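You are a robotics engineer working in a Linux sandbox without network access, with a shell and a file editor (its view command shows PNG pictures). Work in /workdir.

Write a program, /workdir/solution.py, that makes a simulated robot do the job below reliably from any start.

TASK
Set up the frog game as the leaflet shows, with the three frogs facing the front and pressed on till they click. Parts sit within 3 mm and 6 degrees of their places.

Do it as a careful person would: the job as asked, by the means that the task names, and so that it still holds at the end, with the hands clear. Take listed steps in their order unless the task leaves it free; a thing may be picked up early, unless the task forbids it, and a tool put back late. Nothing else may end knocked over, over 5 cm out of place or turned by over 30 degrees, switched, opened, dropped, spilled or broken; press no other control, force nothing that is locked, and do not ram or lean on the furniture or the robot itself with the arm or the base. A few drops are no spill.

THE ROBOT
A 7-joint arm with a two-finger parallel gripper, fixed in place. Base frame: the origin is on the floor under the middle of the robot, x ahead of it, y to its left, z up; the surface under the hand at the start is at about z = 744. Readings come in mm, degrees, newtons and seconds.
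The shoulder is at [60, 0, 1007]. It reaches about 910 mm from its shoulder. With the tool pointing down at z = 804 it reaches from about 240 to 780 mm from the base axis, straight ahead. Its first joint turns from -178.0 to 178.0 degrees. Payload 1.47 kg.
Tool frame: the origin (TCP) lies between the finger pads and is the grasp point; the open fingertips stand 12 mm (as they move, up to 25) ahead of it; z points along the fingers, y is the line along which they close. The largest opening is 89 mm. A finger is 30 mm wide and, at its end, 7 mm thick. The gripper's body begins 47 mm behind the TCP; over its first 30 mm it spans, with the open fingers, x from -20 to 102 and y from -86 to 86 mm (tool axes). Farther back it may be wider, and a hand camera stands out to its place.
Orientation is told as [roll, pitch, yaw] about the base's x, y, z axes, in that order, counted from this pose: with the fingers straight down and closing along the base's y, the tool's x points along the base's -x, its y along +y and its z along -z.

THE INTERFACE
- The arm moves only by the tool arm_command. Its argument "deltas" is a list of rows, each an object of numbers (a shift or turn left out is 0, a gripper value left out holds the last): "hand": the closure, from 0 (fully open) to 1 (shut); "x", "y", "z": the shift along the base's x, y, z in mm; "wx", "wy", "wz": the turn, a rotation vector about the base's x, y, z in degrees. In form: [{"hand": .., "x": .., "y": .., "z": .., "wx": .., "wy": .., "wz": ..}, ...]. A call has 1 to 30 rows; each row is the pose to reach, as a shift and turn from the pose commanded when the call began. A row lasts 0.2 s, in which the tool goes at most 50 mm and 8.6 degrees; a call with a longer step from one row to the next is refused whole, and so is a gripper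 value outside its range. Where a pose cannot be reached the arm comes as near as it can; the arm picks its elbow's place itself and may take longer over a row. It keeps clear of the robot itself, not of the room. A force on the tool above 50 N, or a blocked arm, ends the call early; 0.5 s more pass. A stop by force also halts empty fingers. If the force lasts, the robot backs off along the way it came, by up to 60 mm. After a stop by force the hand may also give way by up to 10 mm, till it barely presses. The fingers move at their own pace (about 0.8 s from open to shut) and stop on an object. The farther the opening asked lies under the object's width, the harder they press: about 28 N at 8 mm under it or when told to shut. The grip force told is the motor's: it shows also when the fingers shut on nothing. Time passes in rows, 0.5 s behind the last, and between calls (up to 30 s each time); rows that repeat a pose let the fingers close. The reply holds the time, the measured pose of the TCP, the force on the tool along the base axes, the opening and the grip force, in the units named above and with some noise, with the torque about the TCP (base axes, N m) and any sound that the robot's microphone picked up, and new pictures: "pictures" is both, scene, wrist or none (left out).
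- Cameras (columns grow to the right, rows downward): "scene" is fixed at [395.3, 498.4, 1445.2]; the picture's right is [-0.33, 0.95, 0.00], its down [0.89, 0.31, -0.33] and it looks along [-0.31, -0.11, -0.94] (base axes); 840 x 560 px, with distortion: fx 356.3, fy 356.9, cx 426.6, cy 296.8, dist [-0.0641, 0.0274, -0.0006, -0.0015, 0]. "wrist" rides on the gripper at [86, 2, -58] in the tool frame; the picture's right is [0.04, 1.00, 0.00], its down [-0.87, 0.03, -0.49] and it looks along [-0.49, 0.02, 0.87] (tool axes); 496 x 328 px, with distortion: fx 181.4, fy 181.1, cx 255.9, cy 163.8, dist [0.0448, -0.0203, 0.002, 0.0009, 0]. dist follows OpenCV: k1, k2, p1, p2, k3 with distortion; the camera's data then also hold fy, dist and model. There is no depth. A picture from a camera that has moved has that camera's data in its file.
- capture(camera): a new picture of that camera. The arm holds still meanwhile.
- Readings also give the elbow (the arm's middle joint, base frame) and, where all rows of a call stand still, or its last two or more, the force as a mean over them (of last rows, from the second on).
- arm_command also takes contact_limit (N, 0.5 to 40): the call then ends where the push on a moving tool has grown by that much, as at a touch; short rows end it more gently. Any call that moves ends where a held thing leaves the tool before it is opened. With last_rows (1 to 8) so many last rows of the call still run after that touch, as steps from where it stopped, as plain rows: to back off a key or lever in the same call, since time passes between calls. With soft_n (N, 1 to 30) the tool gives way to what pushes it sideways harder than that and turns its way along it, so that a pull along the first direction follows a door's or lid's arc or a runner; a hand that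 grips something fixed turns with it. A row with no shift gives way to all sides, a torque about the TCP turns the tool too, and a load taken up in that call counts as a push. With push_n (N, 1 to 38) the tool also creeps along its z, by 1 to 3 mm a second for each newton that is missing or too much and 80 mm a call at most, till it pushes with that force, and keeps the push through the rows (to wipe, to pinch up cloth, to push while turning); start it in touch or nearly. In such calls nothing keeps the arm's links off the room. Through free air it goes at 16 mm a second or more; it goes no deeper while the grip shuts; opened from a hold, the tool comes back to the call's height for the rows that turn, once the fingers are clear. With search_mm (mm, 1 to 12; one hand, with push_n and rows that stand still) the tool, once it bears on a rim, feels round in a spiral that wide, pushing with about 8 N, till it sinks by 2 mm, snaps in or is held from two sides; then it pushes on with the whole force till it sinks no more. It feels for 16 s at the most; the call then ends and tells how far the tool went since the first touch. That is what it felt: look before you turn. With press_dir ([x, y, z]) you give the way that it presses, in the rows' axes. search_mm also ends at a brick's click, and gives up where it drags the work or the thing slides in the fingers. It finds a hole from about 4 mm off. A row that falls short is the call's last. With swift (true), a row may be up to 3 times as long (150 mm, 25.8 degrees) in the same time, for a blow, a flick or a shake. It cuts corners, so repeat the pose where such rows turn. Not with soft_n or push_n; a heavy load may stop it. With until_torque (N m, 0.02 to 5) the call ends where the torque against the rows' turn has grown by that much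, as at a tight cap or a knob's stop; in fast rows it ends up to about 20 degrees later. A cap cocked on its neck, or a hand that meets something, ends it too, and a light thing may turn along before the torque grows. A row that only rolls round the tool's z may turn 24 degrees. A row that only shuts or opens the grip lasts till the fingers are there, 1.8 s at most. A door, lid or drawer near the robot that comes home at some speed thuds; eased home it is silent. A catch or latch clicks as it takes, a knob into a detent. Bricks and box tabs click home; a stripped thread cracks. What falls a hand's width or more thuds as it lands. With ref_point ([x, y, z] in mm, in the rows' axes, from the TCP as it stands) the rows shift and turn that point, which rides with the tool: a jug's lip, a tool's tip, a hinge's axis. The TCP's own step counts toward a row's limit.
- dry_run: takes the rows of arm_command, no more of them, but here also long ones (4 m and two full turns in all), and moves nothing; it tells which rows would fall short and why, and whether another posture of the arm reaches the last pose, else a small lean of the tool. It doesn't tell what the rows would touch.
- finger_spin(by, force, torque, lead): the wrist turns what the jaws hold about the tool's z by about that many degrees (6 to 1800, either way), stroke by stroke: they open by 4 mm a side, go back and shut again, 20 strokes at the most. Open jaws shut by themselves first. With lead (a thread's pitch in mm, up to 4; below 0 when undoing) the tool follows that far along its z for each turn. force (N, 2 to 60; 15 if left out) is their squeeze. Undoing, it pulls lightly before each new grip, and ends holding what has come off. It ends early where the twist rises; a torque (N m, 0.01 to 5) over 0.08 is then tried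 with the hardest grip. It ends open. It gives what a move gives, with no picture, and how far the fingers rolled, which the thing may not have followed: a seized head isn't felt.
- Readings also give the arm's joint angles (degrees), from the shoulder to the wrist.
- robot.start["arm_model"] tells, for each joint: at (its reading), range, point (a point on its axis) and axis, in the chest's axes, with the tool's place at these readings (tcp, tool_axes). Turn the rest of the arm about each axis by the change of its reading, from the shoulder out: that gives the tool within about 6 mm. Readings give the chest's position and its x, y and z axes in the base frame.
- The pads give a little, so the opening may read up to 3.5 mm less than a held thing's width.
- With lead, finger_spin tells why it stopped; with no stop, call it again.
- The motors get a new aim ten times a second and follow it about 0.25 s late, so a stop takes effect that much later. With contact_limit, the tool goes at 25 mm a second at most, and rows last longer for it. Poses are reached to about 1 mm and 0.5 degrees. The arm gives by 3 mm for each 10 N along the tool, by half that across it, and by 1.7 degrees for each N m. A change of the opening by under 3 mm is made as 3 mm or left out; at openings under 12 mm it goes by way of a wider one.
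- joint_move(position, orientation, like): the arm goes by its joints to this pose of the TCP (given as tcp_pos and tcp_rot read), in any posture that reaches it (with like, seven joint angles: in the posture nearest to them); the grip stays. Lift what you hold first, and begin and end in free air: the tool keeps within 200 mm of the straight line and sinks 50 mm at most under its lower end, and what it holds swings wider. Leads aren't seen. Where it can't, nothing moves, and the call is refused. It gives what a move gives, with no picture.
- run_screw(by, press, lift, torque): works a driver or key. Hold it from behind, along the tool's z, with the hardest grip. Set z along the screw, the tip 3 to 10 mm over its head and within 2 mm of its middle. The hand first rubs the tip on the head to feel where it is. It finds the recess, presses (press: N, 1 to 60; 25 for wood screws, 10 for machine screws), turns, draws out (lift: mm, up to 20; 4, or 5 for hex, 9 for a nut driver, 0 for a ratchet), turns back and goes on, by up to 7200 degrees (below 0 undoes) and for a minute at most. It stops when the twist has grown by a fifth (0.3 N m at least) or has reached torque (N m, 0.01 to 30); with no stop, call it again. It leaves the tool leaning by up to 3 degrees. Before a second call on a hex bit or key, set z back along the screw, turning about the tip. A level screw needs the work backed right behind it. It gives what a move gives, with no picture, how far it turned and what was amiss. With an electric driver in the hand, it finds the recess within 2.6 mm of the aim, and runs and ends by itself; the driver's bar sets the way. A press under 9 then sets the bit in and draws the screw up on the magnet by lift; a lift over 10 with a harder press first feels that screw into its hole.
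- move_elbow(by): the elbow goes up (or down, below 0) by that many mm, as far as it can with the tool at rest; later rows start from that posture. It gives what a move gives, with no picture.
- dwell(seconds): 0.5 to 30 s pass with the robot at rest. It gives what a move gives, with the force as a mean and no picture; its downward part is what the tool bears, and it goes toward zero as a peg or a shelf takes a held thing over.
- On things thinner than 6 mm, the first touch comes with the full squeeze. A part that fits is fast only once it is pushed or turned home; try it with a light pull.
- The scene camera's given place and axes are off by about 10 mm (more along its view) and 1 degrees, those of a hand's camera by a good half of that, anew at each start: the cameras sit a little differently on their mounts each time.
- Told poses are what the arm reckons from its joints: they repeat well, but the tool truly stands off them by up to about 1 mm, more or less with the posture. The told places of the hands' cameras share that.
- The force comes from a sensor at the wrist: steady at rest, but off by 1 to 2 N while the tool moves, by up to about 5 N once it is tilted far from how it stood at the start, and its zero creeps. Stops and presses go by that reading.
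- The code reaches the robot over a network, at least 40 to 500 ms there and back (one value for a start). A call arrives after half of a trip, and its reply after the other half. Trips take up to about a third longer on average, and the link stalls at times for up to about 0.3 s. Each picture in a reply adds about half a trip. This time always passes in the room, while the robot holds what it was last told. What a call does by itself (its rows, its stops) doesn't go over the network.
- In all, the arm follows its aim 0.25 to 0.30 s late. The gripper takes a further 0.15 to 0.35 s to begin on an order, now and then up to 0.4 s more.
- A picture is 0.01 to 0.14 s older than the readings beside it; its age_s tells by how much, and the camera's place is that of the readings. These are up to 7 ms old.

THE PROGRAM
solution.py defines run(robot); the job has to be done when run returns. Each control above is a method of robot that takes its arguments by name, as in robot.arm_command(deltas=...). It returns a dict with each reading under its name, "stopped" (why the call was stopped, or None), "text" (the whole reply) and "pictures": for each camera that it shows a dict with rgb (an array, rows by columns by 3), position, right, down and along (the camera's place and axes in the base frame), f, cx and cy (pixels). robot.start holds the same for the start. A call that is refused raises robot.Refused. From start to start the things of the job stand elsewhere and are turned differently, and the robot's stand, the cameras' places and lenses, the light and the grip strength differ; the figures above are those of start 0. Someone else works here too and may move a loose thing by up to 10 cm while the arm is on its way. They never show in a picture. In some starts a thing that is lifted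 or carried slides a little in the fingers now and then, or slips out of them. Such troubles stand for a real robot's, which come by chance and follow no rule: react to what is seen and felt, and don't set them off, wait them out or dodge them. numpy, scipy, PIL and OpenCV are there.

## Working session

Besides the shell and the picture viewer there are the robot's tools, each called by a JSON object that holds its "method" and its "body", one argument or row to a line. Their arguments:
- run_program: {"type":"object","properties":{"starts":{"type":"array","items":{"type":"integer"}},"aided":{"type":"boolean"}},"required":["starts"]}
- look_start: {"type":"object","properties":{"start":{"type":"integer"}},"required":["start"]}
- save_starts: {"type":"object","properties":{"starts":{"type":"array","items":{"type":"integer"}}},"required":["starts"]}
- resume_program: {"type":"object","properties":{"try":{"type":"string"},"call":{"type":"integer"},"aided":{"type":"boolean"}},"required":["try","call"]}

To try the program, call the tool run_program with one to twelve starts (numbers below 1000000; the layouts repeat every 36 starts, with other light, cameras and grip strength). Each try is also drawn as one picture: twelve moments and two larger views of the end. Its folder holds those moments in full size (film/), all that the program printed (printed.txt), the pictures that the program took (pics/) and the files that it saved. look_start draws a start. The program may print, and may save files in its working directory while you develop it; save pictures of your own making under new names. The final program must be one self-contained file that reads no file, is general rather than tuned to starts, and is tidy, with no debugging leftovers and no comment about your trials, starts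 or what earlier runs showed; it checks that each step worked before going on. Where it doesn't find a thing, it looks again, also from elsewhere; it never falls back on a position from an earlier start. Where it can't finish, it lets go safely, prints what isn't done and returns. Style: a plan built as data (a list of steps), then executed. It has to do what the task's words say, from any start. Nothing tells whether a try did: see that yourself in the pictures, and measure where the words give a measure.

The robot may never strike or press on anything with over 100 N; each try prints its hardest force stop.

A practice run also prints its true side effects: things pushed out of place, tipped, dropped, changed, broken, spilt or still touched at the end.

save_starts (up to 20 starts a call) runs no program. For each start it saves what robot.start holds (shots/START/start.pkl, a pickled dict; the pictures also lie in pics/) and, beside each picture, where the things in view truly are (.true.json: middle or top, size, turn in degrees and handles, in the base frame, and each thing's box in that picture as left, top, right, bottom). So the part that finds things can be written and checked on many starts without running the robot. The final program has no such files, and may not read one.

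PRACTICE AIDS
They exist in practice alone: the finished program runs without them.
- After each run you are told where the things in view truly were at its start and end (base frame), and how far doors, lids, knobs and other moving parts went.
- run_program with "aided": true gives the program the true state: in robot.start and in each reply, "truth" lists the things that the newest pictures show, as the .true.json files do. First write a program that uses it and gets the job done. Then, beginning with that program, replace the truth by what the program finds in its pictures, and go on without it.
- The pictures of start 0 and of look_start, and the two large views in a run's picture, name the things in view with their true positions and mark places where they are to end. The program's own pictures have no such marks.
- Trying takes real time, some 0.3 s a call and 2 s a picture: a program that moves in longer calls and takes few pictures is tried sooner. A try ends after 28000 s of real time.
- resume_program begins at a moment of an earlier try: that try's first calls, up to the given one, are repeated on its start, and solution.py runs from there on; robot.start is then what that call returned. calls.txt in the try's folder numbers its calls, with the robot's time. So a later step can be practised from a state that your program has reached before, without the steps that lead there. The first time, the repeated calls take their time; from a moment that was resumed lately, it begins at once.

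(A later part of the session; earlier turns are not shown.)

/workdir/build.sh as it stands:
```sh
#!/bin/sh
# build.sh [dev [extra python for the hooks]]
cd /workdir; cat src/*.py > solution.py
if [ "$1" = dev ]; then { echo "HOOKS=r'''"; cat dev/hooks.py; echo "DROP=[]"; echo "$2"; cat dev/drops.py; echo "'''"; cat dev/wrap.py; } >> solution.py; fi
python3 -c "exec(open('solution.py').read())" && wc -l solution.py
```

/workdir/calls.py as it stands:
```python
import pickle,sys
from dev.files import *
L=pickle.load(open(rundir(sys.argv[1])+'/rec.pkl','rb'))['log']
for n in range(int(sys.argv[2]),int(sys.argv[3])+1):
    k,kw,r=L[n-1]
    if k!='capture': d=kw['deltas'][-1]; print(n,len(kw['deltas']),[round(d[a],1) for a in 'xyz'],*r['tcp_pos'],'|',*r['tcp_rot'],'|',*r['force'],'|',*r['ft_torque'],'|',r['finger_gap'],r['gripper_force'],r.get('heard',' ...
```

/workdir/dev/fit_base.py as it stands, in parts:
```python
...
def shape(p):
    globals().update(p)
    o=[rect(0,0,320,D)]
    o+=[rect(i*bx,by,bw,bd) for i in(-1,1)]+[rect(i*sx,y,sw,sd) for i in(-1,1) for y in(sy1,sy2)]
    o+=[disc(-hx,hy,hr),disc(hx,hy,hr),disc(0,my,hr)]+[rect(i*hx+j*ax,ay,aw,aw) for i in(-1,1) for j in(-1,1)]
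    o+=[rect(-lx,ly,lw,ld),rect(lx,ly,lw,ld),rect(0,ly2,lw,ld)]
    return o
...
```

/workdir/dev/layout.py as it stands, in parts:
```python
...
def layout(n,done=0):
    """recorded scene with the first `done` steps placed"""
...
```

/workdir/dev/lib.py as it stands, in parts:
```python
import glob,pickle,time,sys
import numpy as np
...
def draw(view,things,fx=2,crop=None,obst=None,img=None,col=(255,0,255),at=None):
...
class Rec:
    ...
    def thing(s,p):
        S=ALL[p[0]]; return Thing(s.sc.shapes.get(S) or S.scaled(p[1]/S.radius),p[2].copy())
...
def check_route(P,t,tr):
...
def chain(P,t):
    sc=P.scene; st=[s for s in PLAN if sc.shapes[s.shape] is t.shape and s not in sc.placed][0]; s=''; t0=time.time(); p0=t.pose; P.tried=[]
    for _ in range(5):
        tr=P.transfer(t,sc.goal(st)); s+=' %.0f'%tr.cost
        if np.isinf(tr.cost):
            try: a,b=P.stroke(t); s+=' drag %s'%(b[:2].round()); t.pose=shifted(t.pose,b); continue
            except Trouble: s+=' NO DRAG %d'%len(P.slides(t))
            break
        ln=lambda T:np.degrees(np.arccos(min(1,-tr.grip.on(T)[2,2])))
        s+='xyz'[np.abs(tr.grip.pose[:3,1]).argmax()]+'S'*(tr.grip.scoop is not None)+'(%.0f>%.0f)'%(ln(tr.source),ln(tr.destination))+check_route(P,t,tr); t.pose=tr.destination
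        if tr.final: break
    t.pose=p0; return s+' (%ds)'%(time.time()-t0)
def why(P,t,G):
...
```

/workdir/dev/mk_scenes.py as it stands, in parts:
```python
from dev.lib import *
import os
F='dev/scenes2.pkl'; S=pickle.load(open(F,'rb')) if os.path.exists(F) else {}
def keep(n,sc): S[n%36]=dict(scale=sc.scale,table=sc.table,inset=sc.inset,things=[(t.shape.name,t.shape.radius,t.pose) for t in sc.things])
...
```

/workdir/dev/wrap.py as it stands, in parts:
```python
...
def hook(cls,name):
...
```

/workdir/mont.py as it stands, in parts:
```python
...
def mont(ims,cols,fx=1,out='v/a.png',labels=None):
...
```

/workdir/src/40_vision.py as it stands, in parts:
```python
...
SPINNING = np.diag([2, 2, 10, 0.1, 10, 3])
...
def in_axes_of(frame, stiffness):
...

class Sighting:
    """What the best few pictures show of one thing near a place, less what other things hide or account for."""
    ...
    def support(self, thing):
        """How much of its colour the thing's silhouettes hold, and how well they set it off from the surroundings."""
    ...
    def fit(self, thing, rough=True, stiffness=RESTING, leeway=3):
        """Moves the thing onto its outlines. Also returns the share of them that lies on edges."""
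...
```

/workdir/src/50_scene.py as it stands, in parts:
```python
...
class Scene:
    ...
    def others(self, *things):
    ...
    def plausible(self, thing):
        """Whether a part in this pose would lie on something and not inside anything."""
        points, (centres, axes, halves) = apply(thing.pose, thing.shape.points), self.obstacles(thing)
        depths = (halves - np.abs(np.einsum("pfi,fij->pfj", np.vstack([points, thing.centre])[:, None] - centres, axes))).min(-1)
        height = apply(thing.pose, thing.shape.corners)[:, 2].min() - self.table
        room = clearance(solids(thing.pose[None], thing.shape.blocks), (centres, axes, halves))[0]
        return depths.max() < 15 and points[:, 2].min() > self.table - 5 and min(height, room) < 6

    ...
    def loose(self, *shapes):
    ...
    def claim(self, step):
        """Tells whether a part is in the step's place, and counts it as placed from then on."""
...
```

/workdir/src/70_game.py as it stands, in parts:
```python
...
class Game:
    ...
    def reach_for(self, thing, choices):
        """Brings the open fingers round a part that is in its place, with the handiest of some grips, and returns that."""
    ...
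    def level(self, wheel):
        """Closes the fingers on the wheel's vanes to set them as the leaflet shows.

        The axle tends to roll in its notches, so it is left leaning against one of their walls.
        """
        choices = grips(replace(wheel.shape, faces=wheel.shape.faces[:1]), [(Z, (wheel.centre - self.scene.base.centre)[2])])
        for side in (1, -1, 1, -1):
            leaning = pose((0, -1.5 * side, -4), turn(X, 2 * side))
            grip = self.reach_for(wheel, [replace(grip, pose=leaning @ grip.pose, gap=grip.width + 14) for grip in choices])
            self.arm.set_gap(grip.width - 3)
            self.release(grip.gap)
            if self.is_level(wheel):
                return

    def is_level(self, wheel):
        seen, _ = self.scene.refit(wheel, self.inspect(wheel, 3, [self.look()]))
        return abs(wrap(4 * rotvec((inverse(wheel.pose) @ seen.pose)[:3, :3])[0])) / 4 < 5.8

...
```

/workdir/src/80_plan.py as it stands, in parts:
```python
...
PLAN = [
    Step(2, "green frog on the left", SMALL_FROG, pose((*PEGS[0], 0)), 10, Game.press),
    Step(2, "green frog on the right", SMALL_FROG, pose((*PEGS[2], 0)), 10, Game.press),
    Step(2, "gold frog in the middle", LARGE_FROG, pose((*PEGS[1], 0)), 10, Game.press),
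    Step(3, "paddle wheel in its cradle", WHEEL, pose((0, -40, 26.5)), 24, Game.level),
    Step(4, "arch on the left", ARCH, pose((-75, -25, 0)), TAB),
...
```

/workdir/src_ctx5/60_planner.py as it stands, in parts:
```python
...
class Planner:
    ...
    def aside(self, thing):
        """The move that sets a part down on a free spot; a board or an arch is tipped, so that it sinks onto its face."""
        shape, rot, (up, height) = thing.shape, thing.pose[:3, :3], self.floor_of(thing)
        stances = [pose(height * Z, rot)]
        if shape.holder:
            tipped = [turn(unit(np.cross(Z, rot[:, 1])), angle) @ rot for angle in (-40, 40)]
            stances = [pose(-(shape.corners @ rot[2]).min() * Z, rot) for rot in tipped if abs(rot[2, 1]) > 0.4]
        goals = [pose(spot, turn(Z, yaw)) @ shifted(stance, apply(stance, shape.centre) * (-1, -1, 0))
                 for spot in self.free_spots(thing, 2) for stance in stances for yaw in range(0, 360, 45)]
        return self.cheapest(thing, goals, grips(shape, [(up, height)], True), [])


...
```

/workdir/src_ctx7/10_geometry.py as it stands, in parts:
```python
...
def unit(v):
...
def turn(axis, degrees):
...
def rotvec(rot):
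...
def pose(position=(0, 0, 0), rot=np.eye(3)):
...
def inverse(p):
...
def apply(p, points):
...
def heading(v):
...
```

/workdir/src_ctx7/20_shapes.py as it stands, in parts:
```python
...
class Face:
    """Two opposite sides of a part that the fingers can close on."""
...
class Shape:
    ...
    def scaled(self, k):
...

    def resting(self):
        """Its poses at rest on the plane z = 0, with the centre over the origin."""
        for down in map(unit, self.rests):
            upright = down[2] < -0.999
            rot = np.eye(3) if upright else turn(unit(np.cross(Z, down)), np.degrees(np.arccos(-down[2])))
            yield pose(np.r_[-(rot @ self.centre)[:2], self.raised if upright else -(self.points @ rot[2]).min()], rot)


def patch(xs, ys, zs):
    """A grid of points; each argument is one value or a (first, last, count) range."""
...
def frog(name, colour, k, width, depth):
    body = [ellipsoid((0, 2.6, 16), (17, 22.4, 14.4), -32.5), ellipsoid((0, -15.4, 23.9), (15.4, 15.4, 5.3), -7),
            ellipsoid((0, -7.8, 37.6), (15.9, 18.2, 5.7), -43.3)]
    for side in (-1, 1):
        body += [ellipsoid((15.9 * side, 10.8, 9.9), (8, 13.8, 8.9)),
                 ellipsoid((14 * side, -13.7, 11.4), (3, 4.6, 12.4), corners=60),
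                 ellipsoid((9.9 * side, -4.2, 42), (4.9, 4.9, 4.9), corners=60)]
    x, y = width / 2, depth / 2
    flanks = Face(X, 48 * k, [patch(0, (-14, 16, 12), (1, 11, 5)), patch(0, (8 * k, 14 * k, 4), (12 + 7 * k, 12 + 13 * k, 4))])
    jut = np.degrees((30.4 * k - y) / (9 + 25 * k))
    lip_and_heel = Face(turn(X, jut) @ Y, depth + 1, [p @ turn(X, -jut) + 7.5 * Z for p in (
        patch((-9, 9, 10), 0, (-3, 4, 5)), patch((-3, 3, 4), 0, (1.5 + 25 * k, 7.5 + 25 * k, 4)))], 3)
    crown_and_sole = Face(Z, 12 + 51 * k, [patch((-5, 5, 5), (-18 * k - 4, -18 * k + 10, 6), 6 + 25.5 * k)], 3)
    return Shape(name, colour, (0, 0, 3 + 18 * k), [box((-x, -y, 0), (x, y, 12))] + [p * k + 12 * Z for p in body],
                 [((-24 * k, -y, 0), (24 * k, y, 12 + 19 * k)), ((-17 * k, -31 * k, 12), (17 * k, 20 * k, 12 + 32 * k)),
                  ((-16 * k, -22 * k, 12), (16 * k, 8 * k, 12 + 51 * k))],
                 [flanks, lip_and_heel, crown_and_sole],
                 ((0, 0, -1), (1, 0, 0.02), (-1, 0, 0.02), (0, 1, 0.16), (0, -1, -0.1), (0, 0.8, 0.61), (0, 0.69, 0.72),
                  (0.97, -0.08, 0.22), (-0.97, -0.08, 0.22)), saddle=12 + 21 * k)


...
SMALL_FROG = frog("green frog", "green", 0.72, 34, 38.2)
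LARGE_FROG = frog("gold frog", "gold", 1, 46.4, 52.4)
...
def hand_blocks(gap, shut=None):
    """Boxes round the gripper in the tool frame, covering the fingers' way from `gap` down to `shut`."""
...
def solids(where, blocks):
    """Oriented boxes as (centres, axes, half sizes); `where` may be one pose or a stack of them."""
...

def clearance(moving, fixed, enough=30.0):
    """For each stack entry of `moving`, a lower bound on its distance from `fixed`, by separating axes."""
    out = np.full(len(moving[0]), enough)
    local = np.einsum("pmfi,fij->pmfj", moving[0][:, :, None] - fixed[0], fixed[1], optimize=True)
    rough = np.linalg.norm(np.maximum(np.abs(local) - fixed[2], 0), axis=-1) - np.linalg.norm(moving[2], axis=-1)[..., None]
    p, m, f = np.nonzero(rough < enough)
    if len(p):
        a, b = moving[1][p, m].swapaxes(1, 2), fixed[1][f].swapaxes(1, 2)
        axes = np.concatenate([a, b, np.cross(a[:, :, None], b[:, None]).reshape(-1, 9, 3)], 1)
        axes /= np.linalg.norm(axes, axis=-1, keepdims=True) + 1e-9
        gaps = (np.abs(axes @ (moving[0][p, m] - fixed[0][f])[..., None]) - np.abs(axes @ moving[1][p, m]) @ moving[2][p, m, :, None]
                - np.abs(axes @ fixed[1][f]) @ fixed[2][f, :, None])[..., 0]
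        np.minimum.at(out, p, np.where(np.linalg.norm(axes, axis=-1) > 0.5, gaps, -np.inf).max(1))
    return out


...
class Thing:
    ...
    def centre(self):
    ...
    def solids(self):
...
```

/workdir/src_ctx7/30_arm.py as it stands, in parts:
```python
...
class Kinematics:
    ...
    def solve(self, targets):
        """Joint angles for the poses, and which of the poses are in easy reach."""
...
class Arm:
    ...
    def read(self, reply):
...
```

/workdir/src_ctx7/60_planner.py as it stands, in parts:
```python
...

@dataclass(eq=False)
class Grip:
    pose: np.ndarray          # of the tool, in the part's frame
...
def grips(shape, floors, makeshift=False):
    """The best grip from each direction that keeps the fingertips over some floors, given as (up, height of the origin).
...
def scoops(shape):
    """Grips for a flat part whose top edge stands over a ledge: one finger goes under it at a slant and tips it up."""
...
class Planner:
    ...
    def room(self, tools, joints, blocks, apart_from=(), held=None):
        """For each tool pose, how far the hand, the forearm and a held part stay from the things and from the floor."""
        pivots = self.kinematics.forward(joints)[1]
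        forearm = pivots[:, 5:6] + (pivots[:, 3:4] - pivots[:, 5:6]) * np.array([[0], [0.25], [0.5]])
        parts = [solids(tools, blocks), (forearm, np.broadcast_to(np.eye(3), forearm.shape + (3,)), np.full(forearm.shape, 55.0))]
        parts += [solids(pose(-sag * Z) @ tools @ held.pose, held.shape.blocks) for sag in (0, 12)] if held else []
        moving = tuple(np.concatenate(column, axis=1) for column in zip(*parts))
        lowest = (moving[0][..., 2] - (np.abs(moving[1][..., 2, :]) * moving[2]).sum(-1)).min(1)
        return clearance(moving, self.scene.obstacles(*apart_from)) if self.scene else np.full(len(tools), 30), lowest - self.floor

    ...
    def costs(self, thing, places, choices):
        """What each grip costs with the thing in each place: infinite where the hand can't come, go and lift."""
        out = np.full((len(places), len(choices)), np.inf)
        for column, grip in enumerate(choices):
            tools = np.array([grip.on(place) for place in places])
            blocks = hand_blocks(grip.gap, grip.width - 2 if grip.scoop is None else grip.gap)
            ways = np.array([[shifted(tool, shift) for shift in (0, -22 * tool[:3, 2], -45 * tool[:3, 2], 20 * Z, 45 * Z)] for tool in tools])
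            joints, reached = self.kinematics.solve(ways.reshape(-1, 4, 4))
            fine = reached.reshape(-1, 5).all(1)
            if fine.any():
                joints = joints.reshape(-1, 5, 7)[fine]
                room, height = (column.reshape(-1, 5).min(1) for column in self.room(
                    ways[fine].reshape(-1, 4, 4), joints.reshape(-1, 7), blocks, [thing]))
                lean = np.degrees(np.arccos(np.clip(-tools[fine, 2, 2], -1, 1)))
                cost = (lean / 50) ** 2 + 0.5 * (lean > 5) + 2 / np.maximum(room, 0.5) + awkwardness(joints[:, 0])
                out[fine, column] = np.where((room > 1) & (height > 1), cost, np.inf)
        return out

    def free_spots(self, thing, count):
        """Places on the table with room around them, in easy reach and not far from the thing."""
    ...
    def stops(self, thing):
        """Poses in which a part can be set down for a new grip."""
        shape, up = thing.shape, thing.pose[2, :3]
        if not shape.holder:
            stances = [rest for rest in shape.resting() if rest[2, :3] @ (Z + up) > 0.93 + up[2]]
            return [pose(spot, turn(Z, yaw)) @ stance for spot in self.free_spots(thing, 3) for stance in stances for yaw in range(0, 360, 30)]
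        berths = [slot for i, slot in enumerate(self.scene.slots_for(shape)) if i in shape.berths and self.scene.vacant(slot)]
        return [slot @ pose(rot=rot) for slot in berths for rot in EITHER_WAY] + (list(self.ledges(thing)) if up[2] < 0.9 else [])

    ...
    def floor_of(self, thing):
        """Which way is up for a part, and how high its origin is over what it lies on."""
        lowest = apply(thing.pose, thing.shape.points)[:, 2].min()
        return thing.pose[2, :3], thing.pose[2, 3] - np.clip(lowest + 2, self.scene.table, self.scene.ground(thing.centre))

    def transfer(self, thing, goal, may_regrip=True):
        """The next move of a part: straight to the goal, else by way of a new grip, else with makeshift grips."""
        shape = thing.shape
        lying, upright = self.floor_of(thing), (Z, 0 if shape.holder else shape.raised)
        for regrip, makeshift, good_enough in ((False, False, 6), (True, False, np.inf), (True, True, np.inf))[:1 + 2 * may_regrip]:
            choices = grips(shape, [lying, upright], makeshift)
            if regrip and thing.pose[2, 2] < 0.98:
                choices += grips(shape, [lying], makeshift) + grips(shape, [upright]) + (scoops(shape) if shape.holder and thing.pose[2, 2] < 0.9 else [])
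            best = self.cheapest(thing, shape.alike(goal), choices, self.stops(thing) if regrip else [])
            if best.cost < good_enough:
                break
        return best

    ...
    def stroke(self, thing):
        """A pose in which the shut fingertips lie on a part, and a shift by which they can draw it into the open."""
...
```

```bash
cd /workdir && python3 - <<'E'
from dev.ed import sub
sub('src/60_planner.py',('''        shape, up = thing.shape, thing.pose[2, :3]
        if not shape.holder:
            stances = [rest for rest in shape.resting() if rest[2, :3] @ (Z + up) > 0.93 + up[2]]
            return [pose(spot, turn(Z, yaw)) @ stance for spot in self.free_spots(thing, 3) for stance in stances for yaw in range(0, 360, 30)]
''','''        shape, up = thing.shape, thing.pose[2, :3]
        if not shape.holder:
            return [pose(spot, turn(Z, yaw)) @ stance for spot in self.free_spots(thing, 3) for stance in stances(thing) for yaw in range(0, 360, 30)]
'''),('''@dataclass
class Transfer:''','''def stances(thing):
    """The poses at rest that lie between a part's present one and standing upright."""
    up = thing.pose[2, :3]
    return [rest for rest in thing.shape.resting() if rest[2, :3] @ (Z + up) > 0.93 + up[2]]


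@dataclass
class Transfer:'''),('''                choices += grips(shape, [lying], makeshift) + grips(shape, [upright]) + (scoops(shape) if shape.holder and thing.pose[2, 2] < 0.9 else [])
''','''                if shape.holder:
                    choices += grips(shape, [lying], makeshift) + grips(shape, [upright]) + scoops(shape) * int(thing.pose[2, 2] < 0.9)
                else:
                    for floor in ((stance[2, :3], stance[2, 3]) for stance in stances(thing)):
                        choices += grips(shape, [lying, floor], makeshift) + grips(shape, [floor, upright])
'''))
E
cat dev/layout.py | head -20; cat > dev/t_rests.py <<'E'
from dev.layout import *
from multiprocessing import Pool
def one(a):
    n,k,i,yaw=a; sc,P=layout(n,k); S=sc.shapes[PLAN[k].shape]; t=sc.loose(S)[0]; rest=list(S.resting())[i]
    t.pose=pose(np.r_[t.centre[:2],sc.table],turn(Z,yaw))@rest
    return '%d %s %s yaw%d:'%(n,S.name,rest[2,:3].round(1),yaw)+chain(P,t)
rng=np.random.default_rng(int(sys.argv[1]))
J=[(rng.integers(36),k,i,rng.integers(360)) for k in map(int,sys.argv[2:]) for i in range(1,len(PLAN[k].shape.rests))]
cv2.setNumThreads(1)
with Pool(2) as p:
    for s in p.imap(one,J): print(s,flush=True)
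E
sed -i 's/for _ in range(5):\n        tr=P/XX/' dev/lib.py; OMP_NUM_THREADS=1 timeout 570 python3 -m dev.t_rests 0 0 2
```

```text
from dev.lib import *
SC=pickle.load(open('dev/scenes2.pkl','rb'))
def layout(n,done=0):
    """recorded scene with the first `done` steps placed"""
    d=SC[n]; sc=Scene.__new__(Scene); sc.scale=s=d['scale']; sc.table=d['table']; sc.inset=d['inset']
    sc.shapes={st.shape:st.shape.scaled(s) for st in PLAN}; sc.placed={}; sc.vacated=[]
    sc.things=[Thing(sc.shapes.get(ALL[a]) or ALL[a].scaled(r/ALL[a].radius),p.copy()) for a,r,p in d['things']]; sc.base=sc.things[0]
    sc.grid=ground_grid(np.r_[sc.base.pose[:2,3],sc.table],760)
    for st in PLAN[:done]: t=sc.loose(sc.shapes[st.shape])[0]; t.pose=sc.goal(st); sc.placed[st]=t
    P=Planner(pickle.load(open(f'shots/{n}/start.pkl','rb'))); P.scene=sc; P.floor=sc.table
    return sc,P
30 green frog [-1.  0. -0.] yaw229: 17z(1>1) 12y(61>31) 3x(0>0) (21s)
18 green frog [ 1.  0. -0.] yaw97: 16z(1>1) 11y(31>60) 3x(0>0) (21s)
11 green frog [-0.  -1.  -0.2] yaw14: inf drag [ 21. -77.] inf drag [-10.  39.] inf drag [ 40. -69.] inf drag [-39.  10.] inf drag [-10.  39.] (155s)
2 green frog [-0.   1.   0.1] yaw5: 7x(54>30) (10s)
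6 green frog [-0.  -0.8 -0.6] yaw292: inf drag [40.  0.] inf drag [-28. -28.] inf drag [-57. -57.] inf drag [-10. -39.] inf drag [ -0. -80.] (168s)
23 green frog [-0.  -0.7 -0.7] yaw328: inf drag [40.  0.] inf drag [ 10. -39.] inf drag [ 57. -57.] inf drag [ 10. -39.] inf drag [-10. -39.] (318s)
18 green frog [-1.   0.1 -0.2] yaw218: 18z(14>1) 12y(31>60) 3x(0>0) (33s)
34 green frog [ 1.   0.1 -0.2] yaw262: 17z(14>1) 11y(31>60) 3x(0>0) (33s)
22 gold frog [-1.  0. -0.] yaw195: 23z(45>45) 13y(61>31) 3x(0>0) (22s)
20 gold frog [ 1.  0. -0.] yaw336: 18y(1>1) 12y(61>31) 3x(0>0) (19s)
9 gold frog [-0.  -1.  -0.2] yaw293: inf drag [ 39. -10.] inf drag [-35. -20.] inf drag [ 39. -10.] inf drag [20. 35.] inf drag [-35.  20.] (179s)
24 gold frog [-0.   1.   0.1] yaw0: 7x(69>15) (11s)
```

```bash
cd /workdir && python3 - <<'E'
import pickle,glob
from collections import defaultdict
O=defaultdict(set)
for f in sorted(glob.glob('runs/0[123]*/rec.pkl')):
    R=pickle.load(open(f,'rb')); c=defaultdict(int)
    for k,_,r in R['log']:
        if k=='capture' and isinstance(r,dict):
            for t in r.get('truth',[]):
                if 'centre' in t and t['name'].endswith('frog') and t['tilt']>20: c[t['name'][6:10],t['tilt'],tuple(round(x/4) for x in t['centre'])]+=1
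    for (n,t,_),v in c.items():
        if v>3: O[n,t].add(f.split('start')[1].split('/')[0])
print({k:(len(v) if len(v)>3 else v) for k,v in sorted(O.items())})
E
sed -n '/^def hand_blocks/,/^$/p' src/20_shapes.py;  sed -n '/^def fingertip/,/^$/p' src/20_shapes.py
```

```text
{('gold', 84): {'193'}, ('gold', 91): {'125', '158'}, ('gold', 92): 24, ('gold', 99): 18, ('gree', 25): {'108'}, ('gree', 85): {'152', '161'}, ('gree', 89): {'109'}, ('gree', 90): 63, ('gree', 91): {'180', '1079'}, ('gree', 92): {'134', '132', '133'}, ('gree', 102): {'1056'}, ('gree', 114): {'1056'}, ('gree', 123): {'127'}, ('gree', 136): 4}
def hand_blocks(gap, shut=None):
    """Boxes round the gripper in the tool frame, covering the fingers' way from `gap` down to `shut`."""
    shut = gap if shut is None else shut
    inner, half, tip, root = shut / 2, gap / 2, fingertip(np.clip(18, shut, gap)), fingertip(gap)
    side = np.array([((-12.5, inner, root - 4), (12.5, half + 7, tip)), ((-15.5, inner, root - 40), (15.5, half + 7, tip - 3)),
                     ((-12, inner + 3, root - 52), (12, half + 15, tip - 18)),
                     ((-14, inner + 3, root - 68), (14, half + 34, tip - 45)), ((-14, 15, -76), (14, max(half + 42, 62), tip - 58))])
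    return np.vstack([side, side * (1, -1, 1), HAND])

def fingertip(gap):
    """How far the fingertips stand ahead of the TCP; they swing on 55 mm links."""
    return np.sqrt(55 ** 2 - (gap / 2 - 9) ** 2) - 30
```

```bash
cd /workdir && python3 - <<'E'
from dev.ed import sub
sub('src/60_planner.py',('''    """The poses at rest that lie between a part's present one and standing upright."""
    up = thing.pose[2, :3]
    return [rest for rest in thing.shape.resting() if rest[2, :3] @ (Z + up) > 0.93 + up[2]]
''','''    """How a small part can be set down: much as it lies, upright or, if it is on its head, tipped so that it settles upright."""
    shape, up = thing.shape, thing.pose[2, :3]
    nearest = min(shape.rests, key=lambda down: unit(down) @ up)
    tipped = [turn(unit(np.cross(Z, up)), angle) @ -Z for angle in (22, 30, 38) if up[1] + up[2] < -0.9]
    return list(shape.resting([nearest, -Z] + tipped))
'''))
sub('src/20_shapes.py',('''    def resting(self):
        """Its poses at rest on the plane z = 0, with the centre over the origin."""
        for down in map(unit, self.rests):''','''    def resting(self, downs=None):
        """Its poses at rest on the plane z = 0, with the centre over the origin."""
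        for down in map(unit, downs or self.rests):'''),('''(0, -1, -0.1), (0, 0.8, 0.61), (0, 0.69, 0.72),
                  (0.97, -0.08, 0.22), (-0.97, -0.08, 0.22))''','''(0, -1, -0.1), (0, 0.69, 0.72),
                  (0.98, -0.08, 0.18), (-0.98, -0.08, 0.18))'''),('''    jut = np''','''    toes = Face(X, width, [patch(0, (3 - y, -3, 7), (1, 11, 5))], 3)
    jut = np'''),("[flanks, lip_and_heel,","[flanks, toes, lip_and_heel,"))
sub('src/50_scene.py',("self.table - 5 and","self.table - 9 and"))
sub('dev/lib.py',("+check_route(P,t,tr); t.pose=tr.destination\n","+check_route(P,t,tr); t.pose=tr.destination\n        if t.shape.saddle and .7<t.pose[2,2]<.97: s+='TIP%.0f'%np.degrees(np.arccos(t.pose[2,2]))+str(tr.grip.pose[:3,3].round()); t.pose=pose(np.r_[t.pose[:2,3],sc.table],turn(Z,heading(t.pose[:,0])))\n"))
sub('dev/t_rests.py',("for i in range(1,len(PLAN[k].shape.rests))]","for i in eval(os.environ.get('I','range(1,len(PLAN[k].shape.rests))'))]"),("from multi","import os\nfrom multi"),("@rest\n","@rest\n    if rest[2,2]<-.6: t.pose[2,3]-=4.5\n"))
sub('dev/lib.py',("            try: a,b=P.stroke(t)","            if os.environ.get('NODRAG'): break\n            try: a,b=P.stroke(t)"),("import glob,","import os,glob,"))
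E
NODRAG=1 I="(5,5,5,5,5,3)" OMP_NUM_THREADS=1 timeout 570 python3 -m dev.t_rests 0 0 2
```

```text
30 green frog [-0.  -0.7 -0.7] yaw229: 13x(1>1) 10x(31>67)TIP38[  0. -12.   9.] 3x(0>0) (127s)
18 green frog [-0.  -0.7 -0.7] yaw97: 12x(1>1) 10x(31>67)TIP38[  0. -11.   9.] 3x(0>0) (127s)
11 green frog [-0.  -0.7 -0.7] yaw14: 12x(1>1) 10x(31>67)TIP38[  0. -12.   9.] 3x(0>0) (121s)
2 green frog [-0.  -0.7 -0.7] yaw5: 13x(1>1) 10x(31>67)TIP38[  0. -12.  10.] 3x(0>0) (119s)
6 green frog [-0.  -0.7 -0.7] yaw292: 16x(1>1) 12x(31>67)TIP38[  0. -12.  10.] 3x(0>0) (199s)
23 green frog [-0.  -1.  -0.2] yaw328: 11x(6>6) 7x(24>45)TIP30[  0. -13.  15.] 3x(0>0) (188s)
```

```bash
cd /workdir && python3 - <<'E'
from dev.ed import sub
sub('src/60_planner.py',('''                if shape.holder:
                    choices += grips(shape, [lying], makeshift) + grips(shape, [upright]) + scoops(shape) * int(thing.pose[2, 2] < 0.9)
                else:
                    for floor in ((stance[2, :3], stance[2, 3]) for stance in stances(thing)):
                        choices += grips(shape, [lying, floor], makeshift) + grips(shape, [floor, upright])
''','''                choices += grips(shape, [lying], makeshift) + grips(shape, [upright])
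                if shape.holder:
                    choices += scoops(shape) * int(thing.pose[2, 2] < 0.9)
                else:
                    choices += [grip for tipped in stances(thing)[2:] for grip in grips(shape, [lying, (tipped[2, :3], tipped[2, 3])], True)]
'''),('''            joints, reached = self.kinematics.solve(ways.reshape(-1, 4, 4))
            fine = reached.reshape(-1, 5).all(1)
            if fine.any():
                joints = joints.reshape(-1, 5, 7)[fine]
''','''            fine = lowest(solids(tools, blocks)) > self.floor
            if fine.any():
                joints, reached = self.kinematics.solve(ways[fine].reshape(-1, 4, 4))
                fine[fine] = reached = reached.reshape(-1, 5).all(1)
            if fine.any():
                joints = joints.reshape(-1, 5, 7)[reached]
'''),('''        lowest = (moving[0][..., 2] - (np.abs(moving[1][..., 2, :]) * moving[2]).sum(-1)).min(1)
''',''),("np.full(len(tools), 30), lowest - self.floor","np.full(len(tools), 30), lowest(moving) - self.floor"),
('''        lowest = apply(thing.pose, thing.shape.points)[:, 2].min()
        return thing.pose[2, :3], thing.pose[2, 3] - np.clip(lowest + 2,''','''        bottom = apply(thing.pose, thing.shape.points)[:, 2].min()
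        return thing.pose[2, :3], thing.pose[2, 3] - np.clip(bottom + 2,'''))
E
sed -n '/^def solids/,$p' src/10_geometry.py; grep -n "^HAND" -A4 src/20_shapes.py; uptime
```

```text
160:HAND = [((-22, -53, -77), (22, 53, -46)), ((-40, -58, -150), (40, 58, -75)), ((-58, -22, -120), (-25, 22, -76)),
161-        ((-47, -65, -200), (47, 65, -150)), ((-60, -60, -300), (60, 60, -200)),
162-        ((58, -28, -90), (119, 28, -39)), ((30, -13, -133), (83, 13, -70))]
163-
164-
 01:54:18 up 13:46,  0 users,  load average: 1.62, 1.90, 1.54
```

```bash
cd /workdir && sed -n '/^def solids/,/^def clearance/p' src/20_shapes.py && python3 - <<'E'
from dev.ed import sub
sub('src/20_shapes.py',('''def clearance(''','''def lowest(boxes):
    centres, axes, halves = boxes
    return (centres[..., 2] - (np.abs(axes[..., 2, :]) * halves).sum(-1)).min(-1)


def clearance('''))
E
python3 - <<'E'
from dev.lib import *
for S in (SMALL_FROG.scaled(.94),LARGE_FROG.scaled(.94)):
    r=list(S.resting())[5]; r[2,3]-=4.5; t=Thing(S,r)
    for tip in (15,22,30,34,38):
      st=next(S.resting([turn(unit(np.cross(Z,r[2,:3])),tip)@-Z])); o={}
      for g in grips(S,[(r[2,:3],r[2,3]),(st[2,:3],st[2,3])],True):
        B=hand_blocks(g.gap,g.width-2); a=round(np.degrees(np.arctan2(g.pose[2,2],g.pose[1,2]))); h=[round(float(lowest(solids((p@g.pose)[None],B))[0])) for p in (r,st)]
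        if min(h)>min(o.get(a,[-30])[:2]): o[a]=h+[round(float(g.cost))]
      print(S.name,tip,o)
E
```

```text
def solids(where, blocks):
    """Oriented boxes as (centres, axes, half sizes); `where` may be one pose or a stack of them."""
    rot = where[..., None, :3, :3]
    centres = (rot @ blocks.mean(1)[..., None])[..., 0] + where[..., None, :3, 3]
    halves = np.abs(blocks[:, 1] - blocks[:, 0]) / 2
    return centres, np.broadcast_to(rot, centres.shape + (3,)), np.broadcast_to(halves, centres.shape)


def joined(groups):
    return tuple(np.concatenate(column) for column in zip(*groups))


def clearance(moving, fixed, enough=30.0):
green frog 15 {}
green frog 22 {0: [-22, 0, 3]}
green frog 30 {0: [-19, 3, 3], -15: [3, -24, 4]}
green frog 34 {0: [-18, 3, 3], 15: [6, 1, 4], -15: [3, -14, 4]}
green frog 38 {0: [-17, 3, 3], 15: [6, 10, 4], -15: [3, -5, 4]}
gold frog 15 {}
gold frog 22 {0: [-13, 1, 3]}
gold frog 30 {0: [-8, 3, 3], -15: [13, -19, 4]}
gold frog 34 {0: [-7, 3, 3], 15: [16, 7, 4], -15: [13, -9, 4]}
gold frog 38 {0: [-7, 3, 3], 15: [16, 15, 4], -15: [13, 1, 4]}
```

```bash
cd /workdir && python3 - <<'E'
from dev.ed import sub
sub('src/60_planner.py',('''    tipped = [turn(unit(np.cross(Z, up)), angle) @ -Z for angle in (22, 30, 38) if up[1] + up[2] < -0.9]
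''','''    tipped = [turn(X, 36) @ -Z] if up[1] + up[2] < -0.9 else []
'''))
E
NODRAG=1 I="(5,5,3)" OMP_NUM_THREADS=1 timeout 400 python3 -m dev.t_rests 1 0 2; awk '/== paddle/{f=1} /== arch/{f=0} f' runs/034_start1025/dev.txt | grep -v "== \|refit/follow_up" | sed 's/  */ /g' | cut -c1-140 | head -30; grep -B6 -A3 "F \[.*[2-9][0-9]\.[0-9]" runs/034_start1056/dev.txt | grep -v snap | tail -12 | sed 's/  */ /g' | cut -c1-140; grep -n "50 N\|above\|blocked" runs/034_start1056/dev.txt | head -3 | cut -c1-160
```

```text
17 green frog [-0.  -0.7 -0.7] yaw184: 13x(31>69)TIP36[  0. -24.  10.] 3x(0>0) (11s)
27 green frog [-0.  -0.7 -0.7] yaw342: 16x(14>14) 10x(31>69)TIP36[  0. -12.  13.] 3x(0>0) (21s)
1 green frog [-0.  -1.  -0.2] yaw51: 12z(9>54)TIP36[  0. -28.  23.] 3x(0>0) (23s)
29 gold frog [-0.  -0.7 -0.7] yaw341: 12x(1>1) 10x(31>69)TIP36[ 0. -7. 14.] 3x(0>0) (22s)
8 gold frog [-0.  -0.7 -0.7] yaw112: 12x(1>1) 10x(31>69)TIP36[ 0. -6. 15.] 3x(0>0) (20s)
31 gold frog [-0.  -1.  -0.2] yaw152: 9x(24>39)TIP36[ 0. -4. 15.] 3x(0>0) (26s)
[292] pick cost 4.2 lean 15>15 axis y final True width 27.4 gap 41.4
[295] refit/pick paddle wheel [-0.4 -0.3 0. -0. -0. -0.4] 0.83 <err [ 0.2 -0.7] top-0.8 y1.4 t0/0>
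[298] held gap 27.6
[301] fit/check_hold 1 [-0.3 0.1 0.1 -0. -0.3 0. ] 0.72 <err [-0.3 -0.1] top-0.9 y-0.0 t0/1> 
[301] fit/track_base 1 [ 0.1 -0.4 0. -0. 0. -0. ] 0.99 <err [ 0.7 -0.6] top-35.7 y0.7 t0/0>
[304] 3.5 row 15: touch F [-1.1, 0.4, 0.4]
[304] let go: off [-0.5 -0.2 -0.7 0.3 -0.1 -0.2] F [-1.1 0.4 0.4]
[310] fit/track_base 2 [ 0.3 -0.3 0.1 -0. -0. -0. ] 0.99 <err [ 0.9 -0.6] top-35.6 y0.7 t0/0>
[310] LEVEL [9]
[323] refit/is_level paddle wheel [0.9 0.2 0. 7.7 0.1 0.2] 0.62 <err [0.2 0.8] top1.6 y0.9 t8/1>
[323] LEVEL [1]
[323] TROUBLE the fingers can't get at the paddle wheel
[326] LEVEL [1]
[338] refit/is_level paddle wheel [0.8 0.2 0. 7.2 0. 0.1] 0.62 <err [0.1 0.8] top1.6 y0.8 t7/1>
[338] LEVEL [1]
[338] TROUBLE the fingers can't get at the paddle wheel
[341] LEVEL [1]
[353] refit/is_level paddle wheel [0.7 0.2 0. 8. 0. 0.1] 0.62 <err [-0. 0.8] top1.7 y0.8 t8/1>
[353] LEVEL [1]
[353] TROUBLE the fingers can't get at the paddle wheel
[356] LEVEL [1]
[368] refit/is_level paddle wheel [ 0.6 0.1 -0. 8.3 0. 0.1] 0.61 <err [0.9 0.7] top1.7 y0.9 t8/1>
[368] LEVEL [1]
[368] TROUBLE the fingers can't get at the paddle wheel
[371] LEVEL [1]
[383] refit/is_level paddle wheel [ 0.5 0.1 -0. 8.1 0. 0.1] 0.64 <err [0.8 0.8] top1.7 y0.8 t8/1>
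[383] LEVEL [1]
[383] TROUBLE the fingers can't get at the paddle wheel
[386] LEVEL [1]
[398] refit/is_level paddle wheel [ 0.3 0.1 -0. 7.4 0. 0. ] 0.59 <err [0.6 0.8] top1.6 y0.8 t7/1>
[717] refit/follow_up green frog [-0.3 -0. -0.2 -0. 0.5 0.4] 0.82 <err [-2.1 -2.3] top-2.3 y0.0 t136/136>
[717] DRAG green frog [400. 485. 749.] yaw-46 up[ 0. -0.7 -0.7] [-34.6 -20. 0. ] [ 0. 0. -1.]
--
[965] HOLD True [ 0.4 -0.1 -6.4 -0. 0. -0. ] <err [-0.3 -0.4] top0.3 y-0.2 t0/0>
[965] fit/track_base 1 [ 0.3 -0.9 0. -0. -0. 0.1] 0.97 <err [-0.5 0.1] top-35.3 y-0.1 t0/0>
[967] 3.5 row 8: touch F [-2.6, -2.4, 2.7]
[967] let go: off [ 0.3 -0.8 1.9 -0. 0.1 -0. ] F [-2.6 -2.4 2.7]
[973] fit/track_base 2 [-0.2 -0.5 0. 0. -0. -0. ] 0.95 <err [0. 0.4] top-35.2 y-0.2 t0/0>
[973] refit/follow_up green frog [ 0.4 -0.7 0.2 -0. -0. -0.1] 0.76 <err [-0.6 -0.1] top-1.3 y-0.3 t0/0>
[986] == green frog on the right
[991] refit/follow_up green frog [-0.3 0. -0.3 0. -0.2 -0. ] 0.17 <err [ 5.6 15.6] top-5.3 y0.0 t99/114>
[991] hunt green frog [437. 317. 750.] yaw122 up[-0. -0.8 -0.6] 0.49 <err [2.3 2.2] top-3.3 y0.0 t127/114>
265:[634]     10 row 4: the force on the tool passed its limit at 50 N (the readings ar    F [-1.9, -1.6, 1.1]
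```

```bash
cd /workdir && python3 calls.py 034/1056 628 636 | cut -c1-170; cat > dev/t_level.py <<'E'
from dev.lib import *
for nm in sys.argv[1:]:
    R=Rec(nm)
    for e in (R.of('is_level')+R.of('level'))[:1]+R.of('is_level')[-1:]:
        sc,V=R.at(e); t=sc.things[e['i']]; S=Sighting(t.shape,t.centre,V,sc.others(t)); o=[]
        for a in (-22.5,-9,0,9,22.5):
            f,q=S.fit(Thing(t.shape,t.pose@pose(rot=turn(X,a))),False,in_axes_of(t.pose,SPINNING),4); ar,fl=S.support(f)
            o.append('%.1f/%.2f/%.0f/%.2f'%(rotvec((inverse(t.pose)@f.pose)[:3,:3])[0],q,ar,fl))
        print(nm,e['n'],'true',[x['tilt'] for x in V[-1].truth if 'wheel' in x['name']],*o)
    if nm==sys.argv[1]: mont([draw(v,[Thing(t.shape,t.pose)],5,45) for v in V],3,1)
E
python3 -m dev.t_level 034/1025 027/196 026/178; python3 - <<'E'
import glob,re
o=[]
for d in sorted(glob.glob('/workdir/runs/034_*')):
    L=open(d+'/dev.txt').read()
    o+=[d[-4:]+':']+['%s/%s'%(m[1].split()[3],m[2]) for m in re.findall(r'\[(\d+)\] +refit/is_level paddle wheel \[(.*?)\].*?t\d+/(\d+)',L)]
print(' '.join(o))
E
```

```text
629 16 [13.8, 22.5, 2.6] 497.2 344.6 848.9 | 0.1 -14.7 -52.8 | -2.1 -1.5 1.3 | 0.24 -0.28 0.09 | 0.0 22.3 
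631 17 [-2.9, -2.9, 15.9] 494.2 341.3 864.2 | 0.0 0.1 -135.0 | -1.6 -1.5 1.0 | 0.22 -0.26 0.0 | 0.0 22.5 
632 3 [0.0, 0.0, -40.0] 494.0 341.4 824.7 | 0.1 0.1 -134.9 | -2.0 -1.6 1.4 | 0.22 -0.32 -0.01 | 0.0 22.9 
633 17 [0.0, 0.0, -45.0] 494.6 342.0 798.1 | 0.1 0.1 -134.9 | -1.9 -1.2 1.7 | 0.18 -0.3 -0.01 | 0.0 22.6 
634 4 [19.3, -5.7, 2.0] 513.3 336.2 799.0 | 0.0 0.1 -134.9 | -1.9 -1.6 1.1 | 0.23 -0.31 -0.01 | 0.0 23.0 
635 2 [0.0, 0.0, 30.4] 512.6 336.1 829.9 | 0.1 0.1 -134.9 | -1.9 -1.1 1.2 | 0.16 -0.31 -0.01 | 0.0 23.5 
636 8 [-45.3, -14.0, 16.5] 467.4 322.1 846.8 | 0.1 4.9 -141.7 | -1.8 -1.6 1.1 | 0.23 -0.27 -0.01 | 0.0 23.2 
034/1025 323 true [1] -5.2/0.70/3547/0.71 4.6/0.79/3610/0.75 5.8/0.81/3601/0.74 7.5/0.83/3590/0.73 7.7/0.84/3595/0.73
034/1025 648 true [4] -6.5/0.72/3710/0.62 2.0/0.86/3754/0.65 2.9/0.87/3760/0.65 3.0/0.86/3764/0.65 4.2/0.87/3762/0.65
027/196 365 true [3] -15.0/0.55/2162/0.58 3.8/0.89/2383/0.83 6.6/0.81/2394/0.85 8.2/0.82/2384/0.83 8.2/0.83/2378/0.83
026/178 260 true [5] -13.1/0.61/2222/0.59 -3.1/0.62/2411/0.72 8.2/0.79/2545/0.82 8.2/0.79/2545/0.82 8.3/0.77/2541/0.82
1010: -0.7/2 -1./3 1021: 1.8/1 2.4/2 1025: 7.7/1 7.2/1 8./1 8.3/1 8.1/1 7.4/1 5./1 2.9/4 1030: 0.9/2 6.8/3 4./4 1051: 1.8/2 2.8/2 1056: 1072: 4.8/1 6./2 -3.4/1 1079: 2.9/1 3.8/3 1080: 3.6/92 5.4/95 1082: 1.3/2 3.2/4 1114: 7.7/2 1.6/1 2.8/2 1117: 5.2/3 9.2/9 5.7/1
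```

View /workdir/v/a.png

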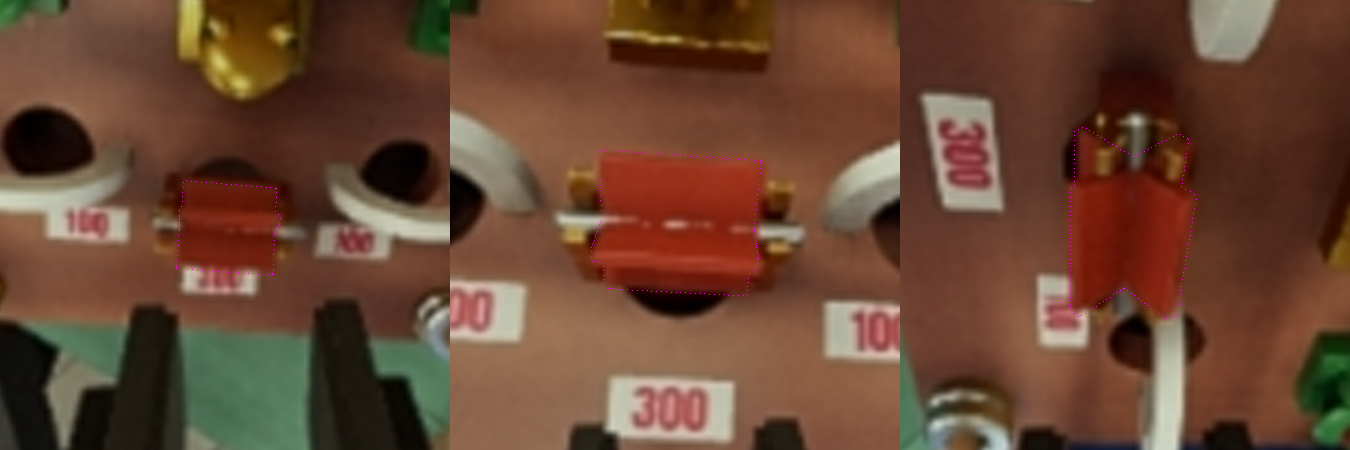

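```bash
cd /workdir && python3 - <<'E'
from dev.ed import sub
sub('src/70_game.py',('''        for side in (1, -1, 1, -1):
            leaning = pose((0, -1.5 * side, -4), turn(X, 2 * side))
            grip = self.reach_for(wheel, [replace(grip, pose=leaning @ grip.pose, gap=grip.width + 14) for grip in choices])
''','''        for wall in (1, -1, 1):
            grip = self.reach_for(wheel, [Grip(pose((0, -1.5 * side, -4), turn(X, 2 * side)) @ grip.pose, grip.width, grip.width + 14,
                                               grip.cost + 9 * (side != wall)) for grip in choices for side in (1, -1)])
'''),("/ 4 < 5.8","/ 4 < 7.8"))
E
cat > dev/resume.sh <<'E'
#!/bin/sh
# dev/resume.sh START "['title',..]" : dev build for resume_program
cd /workdir; M=$(python3 -c "
import pickle,glob;s=pickle.load(open(glob.glob('runs/*_start$1/rec.pkl')[0],'rb'))['start'];print({k:s[k] for k in ('arm_model','chest position')})")
./build.sh dev "MAXT=3; MAXCALLS=300; MODEL=$M; ONLY=$2; $3
@hook(Kinematics,'__init__')
def _(f,k,start): f(MODEL)
@hook(Game,'perform')
def _(f,g,step): return f(step) if step.title in ONLY else g.scene.claim(step)
@hook(Game,'review')
def _(f,g): return []"
E
chmod +x dev/resume.sh; dev/resume.sh 1079 "['green frog on the right']"; grep -n "capture" runs/034_start1079/calls.txt | sed -n '1p' | cut -c1-100; sed -n '113,120p' runs/034_start1079/calls.txt | cut -c1-80; sed -n '155,160p' runs/034_start1114/calls.txt | cut -c1-60
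```

```text
1948 solution.py
3:3 8.3 s capture
113 281.2 s arm_command
114 281.4 s capture
115 286.8 s arm_command
116 287.0 s capture
117 298.7 s arm_command
118 298.9 s capture
119 303.2 s arm_command
120 303.4 s capture
155 437.4 s arm_command
156 437.7 s capture
157 442.4 s arm_command
158 442.6 s capture
159 451.7 s arm_command
160 451.9 s capture
```

{"method": "resume_program", "body": {
  "try": "034_start1079",
  "call": 115,
  "aided": true
}}

```text
start 1079: the program ran to its end; ended at 655 s after 135 calls; force stops 0; side effects: none; picture: runs/035_start1079/film.png
truly, at the start (base frame, mm): yellow back board middle [163.0, 629.0, 806.0], turned -143.0 degrees; blue side board middle [130.0, 676.0, 786.0], turned 37.0 degrees; blue side board middle [96.0, 722.0, 786.0], turned 37.0 degrees; red paddle wheel middle [719.0, 114.0, 751.0], turned 152.0 degrees; white arch middle [488.0, 84.0, 773.0], turned -30.0 degrees; white arch middle [512.0, 124.0, 773.0], turned 149.0 degrees; gold throwing ring middle [348.0, 170.0, 742.0], turned -143.0 degrees; gold throwing ring middle [582.0, 74.0, 742.0], turned 98.0 degrees; silver throwing ring middle [439.0, 208.0, 742.0], turned 82.0 degrees; silver throwing ring middle [747.0, 164.0, 742.0], turned -141.0 degrees; large gold frog middle [498.0, 294.0, 758.0], turned -38.0 degrees; small green frog middle [588.0, 195.0, 761.0], turned -75.0 degrees; small green frog middle [678.0, 281.0, 761.0], turned 8.0 degrees; arch holder middle [500.0, 104.0, 747.0], turned -31.0 degrees
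truly, at the end (base frame, mm): yellow back board middle [163.0, 629.0, 806.0], turned -143.0 degrees; blue side board middle [130.0, 676.0, 786.0], turned 37.0 degrees; blue side board middle [96.0, 722.0, 786.0], turned 37.0 degrees; red paddle wheel middle [719.0, 114.0, 751.0], turned 152.0 degrees; white arch middle [488.0, 84.0, 773.0], turned -30.0 degrees; white arch middle [512.0, 124.0, 773.0], turned 149.0 degrees; gold throwing ring middle [348.0, 170.0, 742.0], turned -143.0 degrees; gold throwing ring middle [582.0, 74.0, 742.0], turned 98.0 degrees; silver throwing ring middle [439.0, 208.0, 742.0], turned 82.0 degrees; silver throwing ring middle [747.0, 164.0, 742.0], turned -141.0 degrees; large gold frog middle [498.0, 294.0, 758.0], turned -38.0 degrees; small green frog middle [282.0, 489.0, 829.0], turned -46.0 degrees; small green frog middle [396.0, 375.0, 829.0], turned -46.0 degrees; frog game base middle [304.0, 397.0, 789.0], turned -45.0 degrees; leaflet middle [483.0, 564.0, 860.0], turned -41.0 degrees; arch holder middle [500.0, 104.0, 747.0], turned -31.0 degrees
green frog on the right: it slipped out of the fingers
The game is set up.
```

```bash
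cd /workdir && awk '/== green/{f=1} f' runs/035_start1079/dev.txt | grep -v "track_base" | sed 's/  */ /g' | cut -c1-130 | head -34
```

```text
[36] == green frog on the right
[41] refit/follow_up green frog [0.5 0.2 0. 0. 0.2 0.2] 0.45 <err [-0.6 -2.8] top0.5 y0.0 t136/136>
[41] hunt green frog [649. 322. 752.] yaw2 up[ 0. -0.7 -0.7] 0.82 <err [-0.9 -2.5] top-3.0 y0.0 t135/136>
[41] pick cost 15.5 lean 1>1 axis x final False width 33.9 gap 47.9
[44] refit/pick green frog [ 0.2 -0.1 0.1 -0. -0. -0. ] 0.94 <err [-0.7 -2.3] top-3.0 y0.0 t135/136>
[48] held gap 33.6
[52] fit/check_hold 1 [-0.2 -0.1 -0.2 0.1 0. 0. ] 0.84 <err [0.6 2.3] top-2.9 y0.0 t136/136> 
[53] let go: off [-0.6 3. 2.8 0.3 -0.1 -0.1] F [0.5 0.4 0. ]
[59] refit/follow_up green frog [-0.9 0.2 -0.1 0. -0. -0. ] 0.57 <err [0.4 2.9] top1.3 y0.0 t136/136>
[59] hunt green frog [566. -41. 755.] yaw151 up[-0. -0.7 -0.7] 0.66 <err [1.6 5. ] top0.7 y0.0 t136/136>
[59] pick cost 10.7 lean 31>69 axis x final False width 33.9 gap 47.9
[62] refit/pick green frog [ 0.5 -1.3 1.4 -0. 0.1 0.1] 0.36 <err [0.3 3.5] top0.6 y0.0 t136/136>
[65] held gap 34.0
[66] row 10: the held thing left the tool thud F [-1.3, 1.5, 0.9]
[66] TROUBLE it slipped out of the fingers
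[66] let go: off [-28.5 -87.8 -98.7 0. 0. 0. ] F [-1.3 1.5 0.9]
[96] hunt green frog [638. -21. 752.] yaw61 up 0.84 <err [-1.1 1. ] top-0.2 y-0.5 t0/0>
[96] STOCK 13 views; missing [] leaflet [440. 513. 770.] yaw-40 up[-0. -0.6 0.8] board holder [127. 675. 746.] yaw37 up arch holde
[96] == green frog on the right
[100] refit/follow_up green frog [ 0. -0.4 -0. -0. -0. 0.3] 0.88 <err [-0.7 0.8] top-0.2 y-0.2 t0/0>
[100] pick cost 3.4 lean 0>0 axis x final True width 33.9 gap 47.9
[104] refit/pick green frog [ 0.7 -0.2 0. 0. 0. 0.1] 0.93 <err [-0.2 1.3] top-0.2 y-0.1 t0/0>
[108] held gap 33.6
[110] fit/check_hold 1 [ 0.3 0. 0.2 0. 0. -0. ] 0.83 <err [-0.7 -1.1] top-0.8 y0.2 t0/0> 
[113] 3.5 row 6: touch F [-0.3, 0.1, 0.9]
[114] SEARCH row 3: it sank and bears again, or is held from two sides [-0.9, -1.8, 0.3] F [-0.8, -0.8, 2.2]
[114] let go: off [ 0.4 -1.6 1.9 1.1 0. 0.1] F [-0.8 -0.8 2.2]
[120] refit/follow_up green frog [ 0.2 -1.2 0.3 -0. 0. -0.1] 0.71 <err [-1.1 -0.3] top-1.3 y-0.2 t0/0>
[129] snap F [0.7, 0.2, 24.5]
[135] wheel tilt [0]
[135] END real 402s cpu 93s {'arm_command': 285, 'n_arm_command': 90, 'capture': 23, 'n_capture': 44, 'joint_move': 2, 'n_joint_mo
```

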